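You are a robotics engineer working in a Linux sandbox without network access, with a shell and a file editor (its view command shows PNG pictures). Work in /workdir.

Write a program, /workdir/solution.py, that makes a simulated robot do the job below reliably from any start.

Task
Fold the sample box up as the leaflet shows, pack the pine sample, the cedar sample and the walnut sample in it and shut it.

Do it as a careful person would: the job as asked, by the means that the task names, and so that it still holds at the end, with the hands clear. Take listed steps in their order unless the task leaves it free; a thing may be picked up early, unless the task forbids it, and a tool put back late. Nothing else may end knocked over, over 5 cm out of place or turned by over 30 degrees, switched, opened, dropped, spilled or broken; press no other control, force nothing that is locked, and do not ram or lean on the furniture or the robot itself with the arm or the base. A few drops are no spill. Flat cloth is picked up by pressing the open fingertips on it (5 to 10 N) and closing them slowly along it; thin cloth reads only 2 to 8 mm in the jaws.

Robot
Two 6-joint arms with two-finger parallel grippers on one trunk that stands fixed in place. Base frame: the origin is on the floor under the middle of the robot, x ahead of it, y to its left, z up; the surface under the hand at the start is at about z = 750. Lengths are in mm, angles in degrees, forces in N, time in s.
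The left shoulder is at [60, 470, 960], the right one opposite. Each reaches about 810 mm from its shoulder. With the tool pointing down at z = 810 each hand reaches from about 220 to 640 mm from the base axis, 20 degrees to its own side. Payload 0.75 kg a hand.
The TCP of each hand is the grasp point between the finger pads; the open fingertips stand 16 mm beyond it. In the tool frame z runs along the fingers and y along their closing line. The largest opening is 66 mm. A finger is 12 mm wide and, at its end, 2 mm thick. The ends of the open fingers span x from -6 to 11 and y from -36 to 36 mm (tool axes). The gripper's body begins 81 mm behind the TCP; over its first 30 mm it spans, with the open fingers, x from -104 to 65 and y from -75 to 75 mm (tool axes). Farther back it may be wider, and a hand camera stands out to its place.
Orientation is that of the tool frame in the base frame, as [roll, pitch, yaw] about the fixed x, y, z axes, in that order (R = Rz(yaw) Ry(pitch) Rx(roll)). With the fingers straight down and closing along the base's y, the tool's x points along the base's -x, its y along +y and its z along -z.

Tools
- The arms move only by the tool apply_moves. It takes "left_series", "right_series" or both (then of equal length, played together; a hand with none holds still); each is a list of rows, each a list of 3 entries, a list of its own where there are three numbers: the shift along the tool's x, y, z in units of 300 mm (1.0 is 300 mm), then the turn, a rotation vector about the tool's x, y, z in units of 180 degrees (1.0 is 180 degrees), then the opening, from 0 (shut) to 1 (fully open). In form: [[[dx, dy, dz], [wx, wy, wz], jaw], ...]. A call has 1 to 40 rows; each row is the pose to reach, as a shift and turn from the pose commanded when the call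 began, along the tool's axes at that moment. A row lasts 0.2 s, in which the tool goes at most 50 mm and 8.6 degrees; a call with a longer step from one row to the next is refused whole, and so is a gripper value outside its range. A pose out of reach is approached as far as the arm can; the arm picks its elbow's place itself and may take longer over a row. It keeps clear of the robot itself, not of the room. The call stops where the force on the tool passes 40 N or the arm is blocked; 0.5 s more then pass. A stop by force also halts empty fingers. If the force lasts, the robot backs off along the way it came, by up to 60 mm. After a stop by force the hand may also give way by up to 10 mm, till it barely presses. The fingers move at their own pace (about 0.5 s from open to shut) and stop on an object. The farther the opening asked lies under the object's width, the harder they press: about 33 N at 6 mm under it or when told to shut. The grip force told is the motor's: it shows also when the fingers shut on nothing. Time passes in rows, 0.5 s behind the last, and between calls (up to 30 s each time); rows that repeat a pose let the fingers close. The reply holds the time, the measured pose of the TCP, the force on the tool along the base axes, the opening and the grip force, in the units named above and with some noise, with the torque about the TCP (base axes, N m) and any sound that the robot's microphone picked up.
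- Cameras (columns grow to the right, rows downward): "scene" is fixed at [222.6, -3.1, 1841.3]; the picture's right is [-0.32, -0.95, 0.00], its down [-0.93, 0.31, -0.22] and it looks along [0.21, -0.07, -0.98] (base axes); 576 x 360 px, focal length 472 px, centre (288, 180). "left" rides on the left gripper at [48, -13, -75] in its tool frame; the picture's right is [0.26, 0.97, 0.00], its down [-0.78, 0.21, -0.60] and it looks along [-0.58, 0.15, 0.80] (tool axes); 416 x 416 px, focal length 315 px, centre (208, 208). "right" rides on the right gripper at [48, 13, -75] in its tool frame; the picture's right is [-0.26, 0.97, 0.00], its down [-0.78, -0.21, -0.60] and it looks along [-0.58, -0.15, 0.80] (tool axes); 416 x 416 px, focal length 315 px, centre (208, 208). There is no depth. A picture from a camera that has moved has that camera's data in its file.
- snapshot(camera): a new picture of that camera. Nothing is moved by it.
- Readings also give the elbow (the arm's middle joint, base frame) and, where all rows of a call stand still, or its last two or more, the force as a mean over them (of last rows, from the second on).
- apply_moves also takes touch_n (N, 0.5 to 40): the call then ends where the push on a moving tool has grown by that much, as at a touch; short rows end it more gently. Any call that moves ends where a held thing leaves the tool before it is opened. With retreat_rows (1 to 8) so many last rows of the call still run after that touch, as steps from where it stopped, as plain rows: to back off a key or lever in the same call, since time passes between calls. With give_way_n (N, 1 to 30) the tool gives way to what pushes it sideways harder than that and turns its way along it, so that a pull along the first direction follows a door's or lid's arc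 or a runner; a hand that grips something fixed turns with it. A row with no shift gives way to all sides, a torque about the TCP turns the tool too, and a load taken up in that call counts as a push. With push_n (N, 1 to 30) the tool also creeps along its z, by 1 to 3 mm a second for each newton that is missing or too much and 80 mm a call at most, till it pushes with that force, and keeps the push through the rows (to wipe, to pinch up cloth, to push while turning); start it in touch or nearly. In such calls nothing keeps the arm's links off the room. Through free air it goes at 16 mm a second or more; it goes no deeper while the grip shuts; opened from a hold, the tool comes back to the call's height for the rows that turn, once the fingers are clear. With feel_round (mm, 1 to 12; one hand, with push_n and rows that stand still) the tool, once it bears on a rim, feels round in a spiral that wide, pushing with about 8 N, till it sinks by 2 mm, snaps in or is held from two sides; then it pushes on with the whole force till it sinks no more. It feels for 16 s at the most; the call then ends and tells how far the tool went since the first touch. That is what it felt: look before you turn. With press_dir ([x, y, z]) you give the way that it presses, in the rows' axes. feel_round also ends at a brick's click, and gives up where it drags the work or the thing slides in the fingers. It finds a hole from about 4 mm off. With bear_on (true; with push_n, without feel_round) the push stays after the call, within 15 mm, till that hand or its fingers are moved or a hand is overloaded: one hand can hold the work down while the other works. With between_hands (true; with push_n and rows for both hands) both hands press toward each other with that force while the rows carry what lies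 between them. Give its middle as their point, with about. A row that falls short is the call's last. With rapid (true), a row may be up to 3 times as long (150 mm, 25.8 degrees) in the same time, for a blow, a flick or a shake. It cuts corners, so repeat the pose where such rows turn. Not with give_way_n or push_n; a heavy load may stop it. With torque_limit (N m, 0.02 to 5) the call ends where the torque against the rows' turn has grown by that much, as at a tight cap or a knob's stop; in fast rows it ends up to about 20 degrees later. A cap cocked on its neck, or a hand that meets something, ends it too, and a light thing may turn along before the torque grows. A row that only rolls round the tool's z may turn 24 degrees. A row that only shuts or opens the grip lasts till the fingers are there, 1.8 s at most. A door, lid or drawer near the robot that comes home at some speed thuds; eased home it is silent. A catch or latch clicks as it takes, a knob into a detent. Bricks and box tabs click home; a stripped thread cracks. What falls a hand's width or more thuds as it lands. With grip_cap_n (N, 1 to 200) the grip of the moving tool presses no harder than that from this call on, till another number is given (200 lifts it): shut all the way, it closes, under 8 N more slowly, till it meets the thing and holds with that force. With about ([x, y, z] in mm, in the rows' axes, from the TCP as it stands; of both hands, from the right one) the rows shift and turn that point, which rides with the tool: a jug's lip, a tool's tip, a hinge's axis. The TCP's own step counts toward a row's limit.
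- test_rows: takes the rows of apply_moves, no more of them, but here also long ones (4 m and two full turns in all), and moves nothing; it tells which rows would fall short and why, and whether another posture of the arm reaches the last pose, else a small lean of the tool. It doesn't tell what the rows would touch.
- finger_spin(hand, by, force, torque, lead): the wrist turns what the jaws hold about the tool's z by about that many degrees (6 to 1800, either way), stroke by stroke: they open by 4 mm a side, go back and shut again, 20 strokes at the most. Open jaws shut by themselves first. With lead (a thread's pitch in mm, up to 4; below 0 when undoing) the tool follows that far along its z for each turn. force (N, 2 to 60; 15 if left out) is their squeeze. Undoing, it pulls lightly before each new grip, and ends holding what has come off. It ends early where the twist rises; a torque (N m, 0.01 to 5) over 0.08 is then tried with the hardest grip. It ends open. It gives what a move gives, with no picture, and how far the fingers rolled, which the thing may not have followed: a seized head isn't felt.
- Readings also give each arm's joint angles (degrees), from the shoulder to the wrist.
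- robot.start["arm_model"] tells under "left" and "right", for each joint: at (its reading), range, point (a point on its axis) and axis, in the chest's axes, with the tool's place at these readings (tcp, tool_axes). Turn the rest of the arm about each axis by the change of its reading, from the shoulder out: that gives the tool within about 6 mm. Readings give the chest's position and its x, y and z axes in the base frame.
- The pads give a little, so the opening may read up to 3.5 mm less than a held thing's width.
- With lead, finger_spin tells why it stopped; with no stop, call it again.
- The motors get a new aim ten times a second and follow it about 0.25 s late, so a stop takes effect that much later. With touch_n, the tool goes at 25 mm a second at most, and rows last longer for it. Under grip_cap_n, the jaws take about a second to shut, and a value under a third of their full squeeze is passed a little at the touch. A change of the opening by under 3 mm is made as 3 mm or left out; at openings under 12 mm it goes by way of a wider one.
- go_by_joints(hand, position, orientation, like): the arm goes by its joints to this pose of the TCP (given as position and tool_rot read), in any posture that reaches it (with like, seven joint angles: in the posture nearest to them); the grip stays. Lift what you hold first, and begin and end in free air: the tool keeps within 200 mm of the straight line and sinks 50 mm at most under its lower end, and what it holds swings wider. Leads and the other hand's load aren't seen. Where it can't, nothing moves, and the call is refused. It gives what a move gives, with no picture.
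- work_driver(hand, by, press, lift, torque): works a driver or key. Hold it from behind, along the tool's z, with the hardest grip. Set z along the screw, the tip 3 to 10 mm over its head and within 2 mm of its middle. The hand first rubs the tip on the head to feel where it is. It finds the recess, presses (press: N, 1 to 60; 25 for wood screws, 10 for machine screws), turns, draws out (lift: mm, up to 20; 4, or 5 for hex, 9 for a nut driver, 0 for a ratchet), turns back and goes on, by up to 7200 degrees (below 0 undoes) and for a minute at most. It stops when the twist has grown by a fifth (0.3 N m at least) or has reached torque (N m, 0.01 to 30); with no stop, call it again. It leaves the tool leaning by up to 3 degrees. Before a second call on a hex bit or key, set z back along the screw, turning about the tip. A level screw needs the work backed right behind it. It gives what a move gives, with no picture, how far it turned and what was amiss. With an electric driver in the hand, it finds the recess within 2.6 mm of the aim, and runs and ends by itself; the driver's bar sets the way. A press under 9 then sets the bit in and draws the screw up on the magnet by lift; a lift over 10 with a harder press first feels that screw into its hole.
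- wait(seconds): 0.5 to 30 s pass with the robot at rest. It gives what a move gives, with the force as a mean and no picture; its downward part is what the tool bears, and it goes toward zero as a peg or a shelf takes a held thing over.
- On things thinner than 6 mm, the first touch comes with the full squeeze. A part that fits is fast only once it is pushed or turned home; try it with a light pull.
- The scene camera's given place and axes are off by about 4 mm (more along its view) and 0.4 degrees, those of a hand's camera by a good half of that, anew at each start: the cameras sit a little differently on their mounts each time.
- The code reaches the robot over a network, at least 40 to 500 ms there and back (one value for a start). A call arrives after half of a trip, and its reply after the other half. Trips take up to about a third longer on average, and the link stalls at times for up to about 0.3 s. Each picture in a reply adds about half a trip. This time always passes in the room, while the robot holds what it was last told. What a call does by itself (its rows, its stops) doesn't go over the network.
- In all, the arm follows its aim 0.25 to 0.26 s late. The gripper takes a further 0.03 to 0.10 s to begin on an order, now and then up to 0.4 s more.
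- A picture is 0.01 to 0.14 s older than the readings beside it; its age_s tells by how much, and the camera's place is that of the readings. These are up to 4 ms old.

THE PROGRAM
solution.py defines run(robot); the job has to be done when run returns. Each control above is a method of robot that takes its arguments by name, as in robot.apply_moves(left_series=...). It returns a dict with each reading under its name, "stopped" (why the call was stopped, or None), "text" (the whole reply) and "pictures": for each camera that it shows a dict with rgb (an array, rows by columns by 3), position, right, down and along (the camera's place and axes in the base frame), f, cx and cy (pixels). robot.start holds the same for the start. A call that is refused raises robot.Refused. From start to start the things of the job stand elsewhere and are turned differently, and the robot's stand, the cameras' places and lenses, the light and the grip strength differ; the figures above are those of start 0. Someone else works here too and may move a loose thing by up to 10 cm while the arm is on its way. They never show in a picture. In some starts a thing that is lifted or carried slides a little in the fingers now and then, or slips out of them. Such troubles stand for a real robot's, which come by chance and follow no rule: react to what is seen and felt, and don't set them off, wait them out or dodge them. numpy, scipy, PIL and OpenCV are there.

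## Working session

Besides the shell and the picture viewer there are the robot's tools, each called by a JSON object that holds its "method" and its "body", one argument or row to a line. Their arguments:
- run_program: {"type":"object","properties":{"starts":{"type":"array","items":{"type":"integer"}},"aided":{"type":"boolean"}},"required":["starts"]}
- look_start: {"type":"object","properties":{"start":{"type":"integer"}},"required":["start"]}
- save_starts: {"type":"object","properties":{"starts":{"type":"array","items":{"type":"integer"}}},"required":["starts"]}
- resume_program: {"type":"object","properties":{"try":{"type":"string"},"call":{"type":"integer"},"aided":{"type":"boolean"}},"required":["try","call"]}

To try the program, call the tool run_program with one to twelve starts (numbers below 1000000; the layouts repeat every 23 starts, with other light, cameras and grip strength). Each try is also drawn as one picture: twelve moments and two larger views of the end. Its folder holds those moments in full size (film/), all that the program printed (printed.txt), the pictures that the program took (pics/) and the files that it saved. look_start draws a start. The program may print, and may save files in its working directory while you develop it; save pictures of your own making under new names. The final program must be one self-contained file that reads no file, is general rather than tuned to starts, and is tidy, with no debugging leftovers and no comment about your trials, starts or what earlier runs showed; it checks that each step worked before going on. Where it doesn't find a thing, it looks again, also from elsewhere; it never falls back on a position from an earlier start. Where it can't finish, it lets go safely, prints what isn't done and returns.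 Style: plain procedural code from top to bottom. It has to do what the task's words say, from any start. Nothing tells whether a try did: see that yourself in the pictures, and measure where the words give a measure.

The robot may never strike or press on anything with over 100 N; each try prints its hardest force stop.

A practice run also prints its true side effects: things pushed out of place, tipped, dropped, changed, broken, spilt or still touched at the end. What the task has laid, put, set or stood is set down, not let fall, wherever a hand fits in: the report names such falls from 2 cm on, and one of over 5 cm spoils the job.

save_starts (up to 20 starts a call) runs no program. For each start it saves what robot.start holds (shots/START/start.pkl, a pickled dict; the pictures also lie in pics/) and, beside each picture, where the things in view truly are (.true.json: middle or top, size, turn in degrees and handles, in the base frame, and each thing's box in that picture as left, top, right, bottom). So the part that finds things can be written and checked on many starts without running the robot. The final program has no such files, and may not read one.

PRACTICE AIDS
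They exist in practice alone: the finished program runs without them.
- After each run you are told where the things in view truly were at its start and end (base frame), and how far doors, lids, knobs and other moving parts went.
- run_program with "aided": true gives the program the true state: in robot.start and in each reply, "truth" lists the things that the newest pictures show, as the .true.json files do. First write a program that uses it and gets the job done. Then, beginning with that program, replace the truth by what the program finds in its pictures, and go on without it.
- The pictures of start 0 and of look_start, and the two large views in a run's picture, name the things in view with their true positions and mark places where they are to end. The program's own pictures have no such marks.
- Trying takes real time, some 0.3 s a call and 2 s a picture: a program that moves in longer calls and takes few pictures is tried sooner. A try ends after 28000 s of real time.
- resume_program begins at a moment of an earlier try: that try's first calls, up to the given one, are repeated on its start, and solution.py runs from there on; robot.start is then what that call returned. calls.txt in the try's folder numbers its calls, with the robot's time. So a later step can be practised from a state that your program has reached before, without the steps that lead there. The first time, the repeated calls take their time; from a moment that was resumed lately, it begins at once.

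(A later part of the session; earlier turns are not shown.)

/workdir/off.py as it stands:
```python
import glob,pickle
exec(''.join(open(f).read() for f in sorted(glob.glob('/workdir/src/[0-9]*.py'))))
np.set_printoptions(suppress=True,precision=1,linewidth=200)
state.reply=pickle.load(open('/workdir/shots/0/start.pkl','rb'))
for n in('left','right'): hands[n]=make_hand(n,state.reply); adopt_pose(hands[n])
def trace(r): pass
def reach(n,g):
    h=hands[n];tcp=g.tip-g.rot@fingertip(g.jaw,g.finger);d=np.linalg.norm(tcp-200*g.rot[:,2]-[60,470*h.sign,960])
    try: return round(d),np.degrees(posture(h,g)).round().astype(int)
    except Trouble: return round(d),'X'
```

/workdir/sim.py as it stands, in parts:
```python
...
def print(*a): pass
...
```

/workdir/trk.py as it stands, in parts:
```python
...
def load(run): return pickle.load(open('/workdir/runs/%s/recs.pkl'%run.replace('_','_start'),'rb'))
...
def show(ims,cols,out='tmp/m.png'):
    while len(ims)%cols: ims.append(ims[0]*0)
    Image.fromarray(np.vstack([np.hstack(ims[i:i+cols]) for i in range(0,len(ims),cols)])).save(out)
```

{"method": "run_program", "body": {
  "starts": [100,101,102,103,104,105],
  "aided": true
}}

```text
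start 100: the program ran to its end; ended at 153 s after 119 calls; force stops 0; side effects: none; picture: runs/072_start100/film.png
truly, at the start (base frame, mm): sample box middle [452.0, 20.0, 751.0], turned 0.0 degrees; pine sample middle [316.0, -282.0, 763.0], turned -103.0 degrees; sample box inside top [452.0, 22.0, 753.0], turned 0.0 degrees; cedar sample middle [440.0, -281.0, 763.0], turned -108.0 degrees; walnut sample middle [534.0, -278.0, 763.0], turned -90.0 degrees; sample box left back ear middle [340.0, 137.0, 751.0], turned to 0.0 degrees (shut 90.0, open 0.0); sample box left side middle [340.0, 21.0, 751.0], turned to 0.0 degrees (shut 90.0, open 0.0); sample box back wall middle [452.0, 137.0, 751.0], turned to -0.0 degrees (shut 90.0, open 0.0); sample box left lid wing middle [351.0, 253.0, 751.0], turned to 0.0 degrees (shut 90.0, open 0.0); sample box left front ear middle [339.0, -97.0, 751.0], turned to -0.0 degrees (shut 90.0, open 0.0); sample box inner wall middle [451.0, -154.0, 751.0], turned to 0.0 degrees (shut 90.0, open 0.0); sample box lid middle [453.0, 249.0, 751.0], turned to 0.0 degrees (shut 90.0, open 0.0); sample box front wall middle [451.0, -97.0, 751.0], turned to -0.0 degrees (shut 90.0, open 0.0); sample box wall top middle [451.0, -126.0, 751.0], turned to -0.0 degrees (shut 90.0, open 0.0); sample box right back ear middle [564.0, 136.0, 751.0], turned to 0.0 degrees (shut 90.0, open 0.0); sample box right side middle [564.0, 19.0, 751.0], turned to 0.0 degrees (shut 90.0, open 0.0)
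truly, at the end (base frame, mm): sample box middle [399.0, 38.0, 751.0], turned -2.0 degrees; pine sample middle [453.0, 39.0, 766.0], turned -92.0 degrees; sample box inside top [399.0, 40.0, 753.0], turned -2.0 degrees; cedar sample middle [341.0, 39.0, 766.0], turned -92.0 degrees; walnut sample middle [400.0, 45.0, 766.0], turned -91.0 degrees; sample box inner wall middle [393.0, -137.0, 752.0], turned to -0.0 degrees (shut 90.0, open 0.0); sample box wall top middle [394.0, -108.0, 752.0], turned to -0.0 degrees (shut 90.0, open 0.0); sample box lid middle [407.0, 267.0, 752.0], turned to -0.0 degrees (shut 90.0, open 0.0); sample box front wall middle [395.0, -79.0, 752.0], turned to 0.0 degrees (shut 90.0, open 0.0); sample box back wall middle [403.0, 155.0, 752.0], turned to 0.0 degrees (shut 90.0, open 0.0); sample box right lid wing middle [509.0, 267.0, 752.0], turned to 0.1 degrees (shut 90.0, open 0.0); sample box left lid wing middle [305.0, 274.0, 752.0], turned to 0.1 degrees (shut 90.0, open 0.0); sample box right front ear middle [507.0, -83.0, 752.0], turned to 0.0 degrees (shut 90.0, open 0.0); sample box lid flap middle [410.0, 374.0, 752.0], turned to 0.0 degrees (shut 90.0, open 0.0); sample box left front ear middle [283.0, -76.0, 752.0], turned to 0.0 degrees (shut 90.0, open 0.0); sample box right back ear middle [515.0, 151.0, 752.0], turned to 0.0 degrees (shut 90.0, open 0.0)
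truly, parts that move: sample box left back ear turns from 90 (shut) to 0 (open) degrees: 0 at the start, 0 to 0 on the way, 0 at the end; sample box left side turns from 90 (shut) to 0 (open) degrees: 0 at the start, 0 to 0 on the way, 0 at the end; sample box back wall turns from 90 (shut) to 0 (open) degrees: -0 at the start, -0 to 0.1 on the way, 0 at the end; sample box left lid wing turns from 90 (shut) to 0 (open) degrees: 0 at the start, 0 to 0.1 on the way, 0.1 at the end; sample box left front ear turns from 90 (shut) to 0 (open) degrees: -0 at the start, -0 to -0 on the way, 0 at the end; sample box inner wall turns from 90 (shut) to 0 (open) degrees: 0 at the start, 0 to 0 on the way, -0 at the end; sample box lid turns from 90 (shut) to 0 (open) degrees: 0 at the start, -0.1 to 0 on the way, -0 at the end; sample box front wall turns from 90 (shut) to 0 (open) degrees: -0 at the start, -0 to -0 on the way, 0 at the end
cal True
30  0.94 455,21,0  
39  0.94 414,37,-2  
48  0.93 401,39,-1  
119 w 0.93 401,39,-1

start 101: the program ran to its end; ended at 222 s after 140 calls; force stops 0; side effects: none; picture: runs/072_start101/film.png
truly, at the start (base frame, mm): sample box middle [429.0, -27.0, 751.0], turned 6.0 degrees; pine sample middle [336.0, -298.0, 763.0], turned -63.0 degrees; sample box inside top [429.0, -26.0, 753.0], turned 6.0 degrees; cedar sample middle [478.0, -308.0, 763.0], turned -90.0 degrees; walnut sample middle [557.0, -262.0, 763.0], turned -119.0 degrees; sample box left side middle [318.0, -39.0, 751.0], turned to 0.0 degrees (shut 90.0, open 0.0); sample box left back ear middle [306.0, 77.0, 751.0], turned to 0.0 degrees (shut 90.0, open 0.0); sample box left front ear middle [330.0, -156.0, 751.0], turned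 to -0.0 degrees (shut 90.0, open 0.0); sample box back wall middle [417.0, 89.0, 751.0], turned to -0.0 degrees (shut 90.0, open 0.0); sample box front wall middle [441.0, -144.0, 751.0], turned to -0.0 degrees (shut 90.0, open 0.0); sample box left lid wing middle [304.0, 194.0, 751.0], turned to 0.0 degrees (shut 90.0, open 0.0); sample box wall top middle [444.0, -173.0, 751.0], turned to -0.0 degrees (shut 90.0, open 0.0); sample box inner wall middle [447.0, -201.0, 751.0], turned to 0.0 degrees (shut 90.0, open 0.0); sample box lid middle [406.0, 201.0, 751.0], turned to 0.0 degrees (shut 90.0, open 0.0); sample box right side middle [541.0, -16.0, 751.0], turned to 0.0 degrees (shut 90.0, open 0.0); sample box right back ear middle [529.0, 100.0, 751.0], turned to 0.0 degrees (shut 90.0, open 0.0)
truly, at the end (base frame, mm): sample box middle [402.0, 40.0, 751.0], turned 0.0 degrees; pine sample middle [459.0, 42.0, 766.0], turned -89.0 degrees; sample box inside top [402.0, 41.0, 753.0], turned 0.0 degrees; cedar sample middle [348.0, 42.0, 766.0], turned -90.0 degrees; walnut sample middle [404.0, 41.0, 766.0], turned -89.0 degrees; sample box inner wall middle [403.0, -135.0, 752.0], turned to -0.0 degrees (shut 90.0, open 0.0); sample box wall top middle [403.0, -107.0, 752.0], turned to -0.0 degrees (shut 90.0, open 0.0); sample box lid middle [400.0, 269.0, 752.0], turned to -0.0 degrees (shut 90.0, open 0.0); sample box front wall middle [402.0, -78.0, 752.0], turned to 0.0 degrees (shut 90.0, open 0.0); sample box back wall middle [401.0, 157.0, 752.0], turned to 0.0 degrees (shut 90.0, open 0.0); sample box right lid wing middle [502.0, 273.0, 752.0], turned to 0.1 degrees (shut 90.0, open 0.0); sample box left lid wing middle [298.0, 271.0, 752.0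], turned to 0.1 degrees (shut 90.0, open 0.0); sample box right front ear middle [514.0, -77.0, 752.0], turned to 0.0 degrees (shut 90.0, open 0.0); sample box lid flap middle [399.0, 376.0, 752.0], turned to 0.3 degrees (shut 90.0, open 0.0); sample box left front ear middle [290.0, -79.0, 752.0], turned to 0.0 degrees (shut 90.0, open 0.0); sample box right back ear middle [513.0, 157.0, 752.0], turned to 0.1 degrees (shut 90.0, open 0.0)
truly, parts that move: sample box left side turns from 90 (shut) to 0 (open) degrees: 0 at the start, 0 to 0.1 on the way, 0.1 at the end; sample box left back ear turns from 90 (shut) to 0 (open) degrees: 0 at the start, 0 to 0 on the way, 0 at the end; sample box left front ear turns from 90 (shut) to 0 (open) degrees: -0 at the start, -0 to -0 on the way, 0 at the end; sample box back wall turns from 90 (shut) to 0 (open) degrees: -0 at the start, -0 to -0 on the way, 0 at the end; sample box front wall turns from 90 (shut) to 0 (open) degrees: -0 at the start, -0 to -0 on the way, 0 at the end; sample box left lid wing turns from 90 (shut) to 0 (open) degrees: 0 at the start, 0 to 0.1 on the way, 0.1 at the end; sample box wall top turns from 90 (shut) to 0 (open) degrees: -0 at the start, -0 to -0 on the way, -0 at the end; sample box inner wall turns from 90 (shut) to 0 (open) degrees: 0 at the start, 0 to 0 on the way, -0 at the end
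cal True
30  0.94 427,-26,6  
39  0.93 407,37,3  
48  0.93 402,37,1  
57  0.93 402,38,1  
66  0.92 400,39,1  
140 w 0.92 399,39,1

start 102: the program ran to its end; ended at 171 s after 99 calls; force stops 0; side effects: none; picture: runs/072_start102/film.png
truly, at the start (base frame, mm): sample box middle [415.0, 32.0, 751.0], turned 1.0 degrees; pine sample middle [345.0, -292.0, 763.0], turned -109.0 degrees; sample box inside top [415.0, 33.0, 753.0], turned 1.0 degrees; cedar sample middle [449.0, -342.0, 763.0], turned -102.0 degrees; walnut sample middle [571.0, -330.0, 763.0], turned -74.0 degrees; sample box left side middle [303.0, 30.0, 751.0], turned to 0.0 degrees (shut 90.0, open 0.0); sample box left back ear middle [302.0, 147.0, 751.0], turned to 0.0 degrees (shut 90.0, open 0.0); sample box left front ear middle [305.0, -87.0, 751.0], turned to -0.0 degrees (shut 90.0, open 0.0); sample box back wall middle [414.0, 149.0, 751.0], turned to -0.0 degrees (shut 90.0, open 0.0); sample box front wall middle [417.0, -86.0, 751.0], turned to -0.0 degrees (shut 90.0, open 0.0); sample box wall top middle [417.0, -114.0, 751.0], turned to -0.0 degrees (shut 90.0, open 0.0); sample box right side middle [528.0, 33.0, 751.0], turned to 0.0 degrees (shut 90.0, open 0.0); sample box inner wall middle [418.0, -143.0, 751.0], turned to 0.0 degrees (shut 90.0, open 0.0); sample box right back ear middle [526.0, 150.0, 751.0], turned to 0.0 degrees (shut 90.0, open 0.0); sample box right front ear middle [529.0, -84.0, 751.0], turned to -0.0 degrees (shut 90.0, open 0.0); sample box left lid wing middle [310.0, 263.0, 751.0], turned to 0.0 degrees (shut 90.0, open 0.0)
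truly, at the end (base frame, mm): sample box middle [415.0, 32.0, 751.0], turned 1.0 degrees; pine sample middle [475.0, 29.0, 766.0], turned -89.0 degrees; sample box inside top [415.0, 33.0, 753.0], turned 1.0 degrees; cedar sample middle [364.0, 30.0, 766.0], turned -89.0 degrees; walnut sample middle [418.0, 34.0, 766.0], turned -89.0 degrees; sample box inner wall middle [418.0, -143.0, 752.0], turned to -0.0 degrees (shut 90.0, open 0.0); sample box wall top middle [417.0, -114.0, 752.0], turned to -0.0 degrees (shut 90.0, open 0.0); sample box lid middle [412.0, 261.0, 752.0], turned to -0.0 degrees (shut 90.0, open 0.0); sample box front wall middle [417.0, -86.0, 752.0], turned to 0.0 degrees (shut 90.0, open 0.0); sample box back wall middle [414.0, 149.0, 752.0], turned to 0.0 degrees (shut 90.0, open 0.0); sample box right lid wing middle [514.0, 266.0, 752.0], turned to 0.0 degrees (shut 90.0, open 0.0); sample box left lid wing middle [310.0, 263.0, 752.0], turned to 0.0 degrees (shut 90.0, open 0.0); sample box right front ear middle [529.0, -84.0, 752.0], turned to 0.0 degrees (shut 90.0, open 0.0); sample box lid flap middle [411.0, 368.0, 751.0], turned to 0.0 degrees (shut 90.0, open 0.0); sample box left front ear middle [305.0, -87.0, 752.0], turned to -0.0 degrees (shut 90.0, open 0.0); sample box right back ear middle [526.0, 150.0, 752.0], turned to 0.0 degrees (shut 90.0, open 0.0)
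truly, parts that move: sample box left side turns from 90 (shut) to 0 (open) degrees: 0 at the start, 0 to 0 on the way, 0 at the end; sample box left back ear turns from 90 (shut) to 0 (open) degrees: 0 at the start, 0 to 0 on the way, 0 at the end; sample box left front ear turns from 90 (shut) to 0 (open) degrees: -0 at the start, -0 to -0 on the way, -0 at the end; sample box back wall turns from 90 (shut) to 0 (open) degrees: -0 at the start, -0 to -0 on the way, 0 at the end; sample box front wall turns from 90 (shut) to 0 (open) degrees: -0 at the start, -0 to -0 on the way, 0 at the end; sample box wall top turns from 90 (shut) to 0 (open) degrees: -0 at the start, -0 to -0 on the way, -0 at the end; sample box right side turns from 90 (shut) to 0 (open) degrees: 0 at the start, 0 to 0 on the way, 0 at the end; sample box inner wall turns from 90 (shut) to 0 (open) degrees: 0 at the start, 0 to 0 on the way, -0 at the end
cal True
30  0.94 409,33,0  
99 w 0.93 409,33,0

start 103: the program ran to its end; ended at 185 s after 146 calls; force stops 0; side effects: none; picture: runs/072_start103/film.png
truly, at the start (base frame, mm): sample box middle [426.0, 21.0, 751.0], turned 9.0 degrees; pine sample middle [342.0, -305.0, 763.0], turned -108.0 degrees; sample box inside top [426.0, 22.0, 753.0], turned 9.0 degrees; cedar sample middle [502.0, -342.0, 763.0], turned -120.0 degrees; walnut sample middle [602.0, -254.0, 763.0], turned -96.0 degrees; sample box left back ear middle [298.0, 119.0, 751.0], turned to 0.0 degrees (shut 90.0, open 0.0); sample box left side middle [315.0, 4.0, 751.0], turned to 0.0 degrees (shut 90.0, open 0.0); sample box inner wall middle [453.0, -152.0, 751.0], turned to 0.0 degrees (shut 90.0, open 0.0); sample box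 back wall middle [408.0, 137.0, 751.0], turned to -0.0 degrees (shut 90.0, open 0.0); sample box wall top middle [448.0, -124.0, 751.0], turned to -0.0 degrees (shut 90.0, open 0.0); sample box left front ear middle [333.0, -112.0, 751.0], turned to -0.0 degrees (shut 90.0, open 0.0); sample box left lid wing middle [290.0, 235.0, 751.0], turned to 0.0 degrees (shut 90.0, open 0.0); sample box front wall middle [444.0, -95.0, 751.0], turned to -0.0 degrees (shut 90.0, open 0.0); sample box lid middle [391.0, 247.0, 751.0], turned to 0.0 degrees (shut 90.0, open 0.0); sample box right front ear middle [555.0, -78.0, 751.0], turned to -0.0 degrees (shut 90.0, open 0.0); sample box right back ear middle [519.0, 153.0, 751.0], turned to 0.0 degrees (shut 90.0, open 0.0)
truly, at the end (base frame, mm): sample box middle [396.0, 43.0, 751.0], turned 1.0 degrees; pine sample middle [452.0, 45.0, 766.0], turned -89.0 degrees; sample box inside top [396.0, 44.0, 753.0], turned 1.0 degrees; cedar sample middle [340.0, 48.0, 766.0], turned -90.0 degrees; walnut sample middle [397.0, 48.0, 766.0], turned -89.0 degrees; sample box inner wall middle [398.0, -132.0, 752.0], turned to -0.0 degrees (shut 90.0, open 0.0); sample box wall top middle [398.0, -104.0, 752.0], turned to -0.0 degrees (shut 90.0, open 0.0); sample box lid middle [394.0, 272.0, 752.0], turned to -0.1 degrees (shut 90.0, open 0.0); sample box front wall middle [397.0, -75.0, 752.0], turned to 0.0 degrees (shut 90.0, open 0.0); sample box back wall middle [395.0, 160.0, 752.0], turned to 0.0 degrees (shut 90.0, open 0.0); sample box right lid wing middle [496.0, 276.0, 752.0], turned to 0.1 degrees (shut 90.0, open 0.0); sample box left lid wing middle [292.0, 274.0, 752.0], turned to 0.1 degrees (shut 90.0, open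 0.0); sample box right front ear middle [509.0, -74.0, 752.0], turned to 0.0 degrees (shut 90.0, open 0.0); sample box lid flap middle [393.0, 379.0, 752.0], turned to 0.1 degrees (shut 90.0, open 0.0); sample box left front ear middle [285.0, -76.0, 752.0], turned to 0.0 degrees (shut 90.0, open 0.0); sample box right back ear middle [507.0, 160.0, 752.0], turned to 0.1 degrees (shut 90.0, open 0.0)
truly, parts that move: sample box left back ear turns from 90 (shut) to 0 (open) degrees: 0 at the start, 0 to 0 on the way, 0 at the end; sample box left side turns from 90 (shut) to 0 (open) degrees: 0 at the start, 0 to 0.1 on the way, 0.1 at the end; sample box inner wall turns from 90 (shut) to 0 (open) degrees: 0 at the start, 0 to 0 on the way, -0 at the end; sample box back wall turns from 90 (shut) to 0 (open) degrees: -0 at the start, -0 to 0.1 on the way, 0 at the end; sample box wall top turns from 90 (shut) to 0 (open) degrees: -0 at the start, -0 to -0 on the way, -0 at the end; sample box left front ear turns from 90 (shut) to 0 (open) degrees: -0 at the start, -0 to -0 on the way, 0 at the end; sample box left lid wing turns from 90 (shut) to 0 (open) degrees: 0 at the start, 0 to 0.1 on the way, 0.1 at the end; sample box front wall turns from 90 (shut) to 0 (open) degrees: -0 at the start, -0 to -0 on the way, 0 at the end
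cal True
30  0.93 430,17,9  
39  0.92 404,38,3  
48  0.91 403,38,1  
57  0.92 398,40,1  
65 pine the pine sample is not where it should be
146 w 0.93 399,40,1

start 104: the program ran to its end; ended at 161 s after 114 calls; force stops 0; side effects: none; picture: runs/072_start104/film.png
truly, at the start (base frame, mm): sample box middle [386.0, -4.0, 751.0], turned 5.0 degrees; pine sample middle [354.0, -311.0, 763.0], turned -85.0 degrees; sample box inside top [386.0, -2.0, 753.0], turned 5.0 degrees; cedar sample middle [454.0, -314.0, 763.0], turned -83.0 degrees; walnut sample middle [572.0, -326.0, 763.0], turned -118.0 degrees; sample box left side middle [274.0, -14.0, 751.0], turned to -0.0 degrees (shut 90.0, open 0.0); sample box back wall middle [375.0, 113.0, 751.0], turned to -0.0 degrees (shut 90.0, open 0.0); sample box left back ear middle [264.0, 102.0, 751.0], turned to 0.0 degrees (shut 90.0, open 0.0); sample box front wall middle [396.0, -121.0, 751.0], turned to -0.0 degrees (shut 90.0, open 0.0); sample box right side middle [497.0, 6.0, 751.0], turned to 0.0 degrees (shut 90.0, open 0.0); sample box left front ear middle [285.0, -131.0, 751.0], turned to -0.0 degrees (shut 90.0, open 0.0); sample box wall top middle [399.0, -150.0, 751.0], turned to -0.0 degrees (shut 90.0, open 0.0); sample box right back ear middle [487.0, 122.0, 751.0], turned to 0.0 degrees (shut 90.0, open 0.0); sample box inner wall middle [401.0, -178.0, 751.0], turned to 0.0 degrees (shut 90.0, open 0.0); sample box right front ear middle [508.0, -111.0, 751.0], turned to -0.0 degrees (shut 90.0, open 0.0); sample box lid middle [365.0, 224.0, 751.0], turned to 0.0 degrees (shut 90.0, open 0.0)
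truly, at the end (base frame, mm): sample box middle [393.0, 37.0, 751.0], turned -1.0 degrees; pine sample middle [448.0, 35.0, 766.0], turned -91.0 degrees; sample box inside top [393.0, 39.0, 753.0], turned -1.0 degrees; cedar sample middle [339.0, 39.0, 766.0], turned -91.0 degrees; walnut sample middle [393.0, 39.0, 766.0], turned -91.0 degrees; sample box inner wall middle [390.0, -137.0, 752.0], turned to -0.0 degrees (shut 90.0, open 0.0); sample box wall top middle [391.0, -109.0, 752.0], turned to -0.0 degrees (shut 90.0, open 0.0); sample box lid middle [397.0, 267.0, 752.0], turned to -0.1 degrees (shut 90.0, open 0.0); sample box front wall middle [391.0, -80.0, 752.0], turned to 0.0 degrees (shut 90.0, open 0.0); sample box back wall middle [395.0, 155.0, 752.0], turned to 0.1 degrees (shut 90.0, open 0.0); sample box right lid wing middle [499.0, 268.0, 752.0], turned to 0.1 degrees (shut 90.0, open 0.0); sample box right front ear middle [503.0, -82.0, 752.0], turned to 0.0 degrees (shut 90.0, open 0.0); sample box left lid wing middle [295.0, 272.0, 752.0], turned to 0.1 degrees (shut 90.0, open 0.0); sample box left front ear middle [279.0, -78.0, 752.0], turned to 0.0 degrees (shut 90.0, open 0.0); sample box lid flap middle [399.0, 374.0, 752.0], turned to 0.1 degrees (shut 90.0, open 0.0); sample box right back ear middle [507.0, 152.0, 752.0], turned to 0.2 degrees (shut 90.0, open 0.0)
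truly, parts that move: sample box left side turns from 90 (shut) to 0 (open) degrees: -0 at the start, -0 to 0.1 on the way, 0.1 at the end; sample box back wall turns from 90 (shut) to 0 (open) degrees: -0 at the start, -0 to 0.1 on the way, 0.1 at the end; sample box left back ear turns from 90 (shut) to 0 (open) degrees: 0 at the start, 0 to 0.2 on the way, 0.2 at the end; sample box front wall turns from 90 (shut) to 0 (open) degrees: -0 at the start, -0 to -0 on the way, 0 at the end; sample box right side turns from 90 (shut) to 0 (open) degrees: 0 at the start, 0 to 0.1 on the way, 0.1 at the end; sample box left front ear turns from 90 (shut) to 0 (open) degrees: -0 at the start, -0 to -0 on the way, 0 at the end; sample box wall top turns from 90 (shut) to 0 (open) degrees: -0 at the start, -0 to -0 on the way, -0 at the end; sample box right back ear turns from 90 (shut) to 0 (open) degrees: 0 at the start, 0 to 0.2 on the way, 0.2 at the end
cal True
30  0.94 392,0,6  
39  0.93 403,46,1  
48  0.93 400,40,-0  
114 w 0.93 399,40,-0

start 105: the program ran to its end; ended at 160 s after 114 calls; force stops 0; side effects: none; picture: runs/072_start105/film.png
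truly, at the start (base frame, mm): sample box middle [407.0, 33.0, 751.0], turned 17.0 degrees; pine sample middle [355.0, -329.0, 763.0], turned -91.0 degrees; sample box inside top [407.0, 35.0, 753.0], turned 17.0 degrees; cedar sample middle [463.0, -239.0, 763.0], turned -94.0 degrees; walnut sample middle [566.0, -263.0, 763.0], turned -99.0 degrees; sample box left side middle [300.0, 1.0, 751.0], turned to 0.0 degrees (shut 90.0, open 0.0); sample box left back ear middle [266.0, 113.0, 751.0], turned to 0.0 degrees (shut 90.0, open 0.0); sample box back wall middle [374.0, 146.0, 751.0], turned to -0.0 degrees (shut 90.0, open 0.0); sample box left front ear middle [334.0, -112.0, 751.0], turned to -0.0 degrees (shut 90.0, open 0.0); sample box left lid wing middle [243.0, 227.0, 751.0], turned to 0.0 degrees (shut 90.0, open 0.0); sample box inner wall middle [458.0, -134.0, 751.0], turned to -0.0 degrees (shut 90.0, open 0.0); sample box front wall middle [441.0, -79.0, 751.0], turned to -0.0 degrees (shut 90.0, open 0.0); sample box wall top middle [450.0, -107.0, 751.0], turned to -0.0 degrees (shut 90.0, open 0.0); sample box lid middle [341.0, 253.0, 751.0], turned to 0.0 degrees (shut 90.0, open 0.0); sample box right side middle [515.0, 66.0, 751.0], turned to 0.0 degrees (shut 90.0, open 0.0); sample box right back ear middle [481.0, 177.0, 751.0], turned to 0.0 degrees (shut 90.0, open 0.0)
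truly, at the end (base frame, mm): sample box middle [403.0, 43.0, 751.0], turned 2.0 degrees; pine sample middle [460.0, 43.0, 766.0], turned -89.0 degrees; sample box inside top [403.0, 44.0, 753.0], turned 2.0 degrees; cedar sample middle [349.0, 51.0, 766.0], turned -88.0 degrees; walnut sample middle [403.0, 46.0, 766.0], turned -88.0 degrees; sample box inner wall middle [408.0, -132.0, 752.0], turned to -0.0 degrees (shut 90.0, open 0.0); sample box wall top middle [407.0, -103.0, 752.0], turned to -0.0 degrees (shut 90.0, open 0.0); sample box lid middle [397.0, 272.0, 752.0], turned to -0.0 degrees (shut 90.0, open 0.0); sample box front wall middle [406.0, -75.0, 752.0], turned to 0.0 degrees (shut 90.0, open 0.0); sample box back wall middle [400.0, 160.0, 752.0], turned to 0.0 degrees (shut 90.0, open 0.0); sample box right lid wing middle [498.0, 278.0, 752.0], turned to 0.2 degrees (shut 90.0, open 0.0); sample box left lid wing middle [295.0, 272.0, 752.0], turned to 0.2 degrees (shut 90.0, open 0.0); sample box right front ear middle [518.0, -72.0, 752.0], turned to 0.0 degrees (shut 90.0, open 0.0); sample box left front ear middle [294.0, -78.0, 752.0], turned to 0.0 degrees (shut 90.0, open 0.0); sample box lid flap middle [394.0, 379.0, 752.0], turned to 0.3 degrees (shut 90.0, open 0.0); sample box right back ear middle [512.0, 163.0, 752.0], turned to 0.1 degrees (shut 90.0, open 0.0)
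truly, parts that move: sample box left side turns from 90 (shut) to 0 (open) degrees: 0 at the start, 0 to 0.1 on the way, 0.1 at the end; sample box left back ear turns from 90 (shut) to 0 (open) degrees: 0 at the start, 0 to 0 on the way, 0 at the end; sample box back wall turns from 90 (shut) to 0 (open) degrees: -0 at the start, -0 to -0 on the way, 0 at the end; sample box left front ear turns from 90 (shut) to 0 (open) degrees: -0 at the start, -0 to -0 on the way, 0 at the end; sample box left lid wing turns from 90 (shut) to 0 (open) degrees: 0 at the start, 0 to 0.2 on the way, 0.2 at the end; sample box inner wall turns from 90 (shut) to 0 (open) degrees: -0 at the start, -0 to -0 on the way, -0 at the end; sample box front wall turns from 90 (shut) to 0 (open) degrees: -0 at the start, -0 to -0 on the way, 0 at the end; sample box wall top turns from 90 (shut) to 0 (open) degrees: -0 at the start, -0 to -0 on the way, -0 at the end
cal True
30  0.93 406,30,16  
39  0.94 406,37,2  
48  0.93 401,39,1  
114 w 0.93 401,40,1
```

```bash
cd /workdir; for s in 100 101 102 103 104 105; do echo == $s; grep -E "^held|^calib" runs/072_start$s/log.txt | cut -c1-70 | awk '{printf "%s | ",$0}' | sed -E 's/([0-9]\.[0-9]{2})[0-9]+/\1/g; s/held//g; s/ +/ /g'; echo; done
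cat > tmp/v5.py <<'E'
exec(open('trk.py').read())
ims=[]
for r in load('072_103'):
    if r['step']=='pine' or r['tag']=='close':
        print(r['tag'],r['call'],r['samples']); 
        if len(ims)<4: ims+=[s[1]['rgb'] for s in r['shots']]
show(ims[:4],4,'tmp/a.png')
E
python3 tmp/v5.py | head -3
```

```text
== 100
calibration [103. 100. 99. 101. 100. 102. 97. 98. 133. 103.] | [2.1 3.1] 1.05 -361.10 | [0.7 2.9] 1.05 -361.59 | [1.8 3.4] 1.09 -358.73 | [1.6 3.1] 1.07 -360.12 | [-0.4 -1.2] 0.97 -360.0 | [-0.8 -1. ] 1.0 -358.73 | 
== 101
calibration [193. 101. 100. 101. 101. 259. 101. 106. 102. 102.] | [-1.3 3.4] 1.03 -359.34 | [0.1 2.3] 1.02 -359.13 | [-0.5 -0. ] 1.0 -360.0 | [0.3 0.1] 1.0 -360.59 | [0.6 1.1] 0.97 -358.64 | [0. 1.6] 0.97 -359.05 | 
== 102
calibration [253. 100. 173. 226. 103. 101. 107. 104. 101. 107.] | [2. 4.6] 1.03 -359.50 | [2. 9.] 1.10 -359.11 | [1.4 5.2] 1.06 -357.72 | [1.4 5.6] 1.07 -360.48 | [-0.2 -2.1] 0.98 -359.59 | [ 0.4 -1.2] 1.00 -358.97 | 
== 103
calibration [104. 104. 103. 104. 105. 104. 104. 107. 104. 107.] | [3. 5.] 1.04 -358.92 | [1.7 5.2] 1.05 -359.34 | [-0.7 -2.2] 0.98 -360.0 | [ 1.9 -2.3] 0.97 -362.32 | [-0.1 -0.8] 0.97 -360.16 | [ 0.8 -1.3] 0.97 -359.23 | 
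== 104
calibration [185. 100. 101. 104. 102. 301. 101. 207. 164. 101.] | [2.8 1.3] 1.00 -360.12 | [3. 3.5] 1.05 -359.52 | [ 1.6 -0.3] 1.00 -360.0 | [ 2.6 -0.3] 1.0 -359.52 | [ 0.1 -2.9] 0.97 -359.35 | [ 2.3 -2.9] 0.94 -359.52 | 
== 105
calibration [101. 105. 100. 101. 104. 101. 103. 103. 104. 100.] | [1.1 2.9] 1.00 -361.46 | [1.5 5.2] 1.02 -361.11 | [ 0.9 -0.5] 1.00 -360.0 | [ 0.2 -5.6] 0.92 -359.48 | [-0.3 -2.2] 0.98 -358.48 | [ 0.7 -0.7] 1.00 -359.61 | 
found 60 {'pine': array([ 342., -305.,  763., -108.,    0.]), 'cedar': array([ 502., -342.,  763., -120.,    0.]), 'walnut': array([ 602., -254.,  763.,  -96.,    0.])}
found 69 {'pine': array([ 365., -222.,  763., -111.,    0.]), 'cedar': array([ 502., -342.,  763., -120.,    0.]), 'walnut': array([ 602., -254.,  763.,  -96.,    0.])}
close 75 {'pine': array([ 365., -222.,  763., -111.,    0.]), 'cedar': array([ 502., -342.,  763., -120.,    0.]), 'walnut': array([ 602., -254.,  763.,  -96.,    0.])}
```

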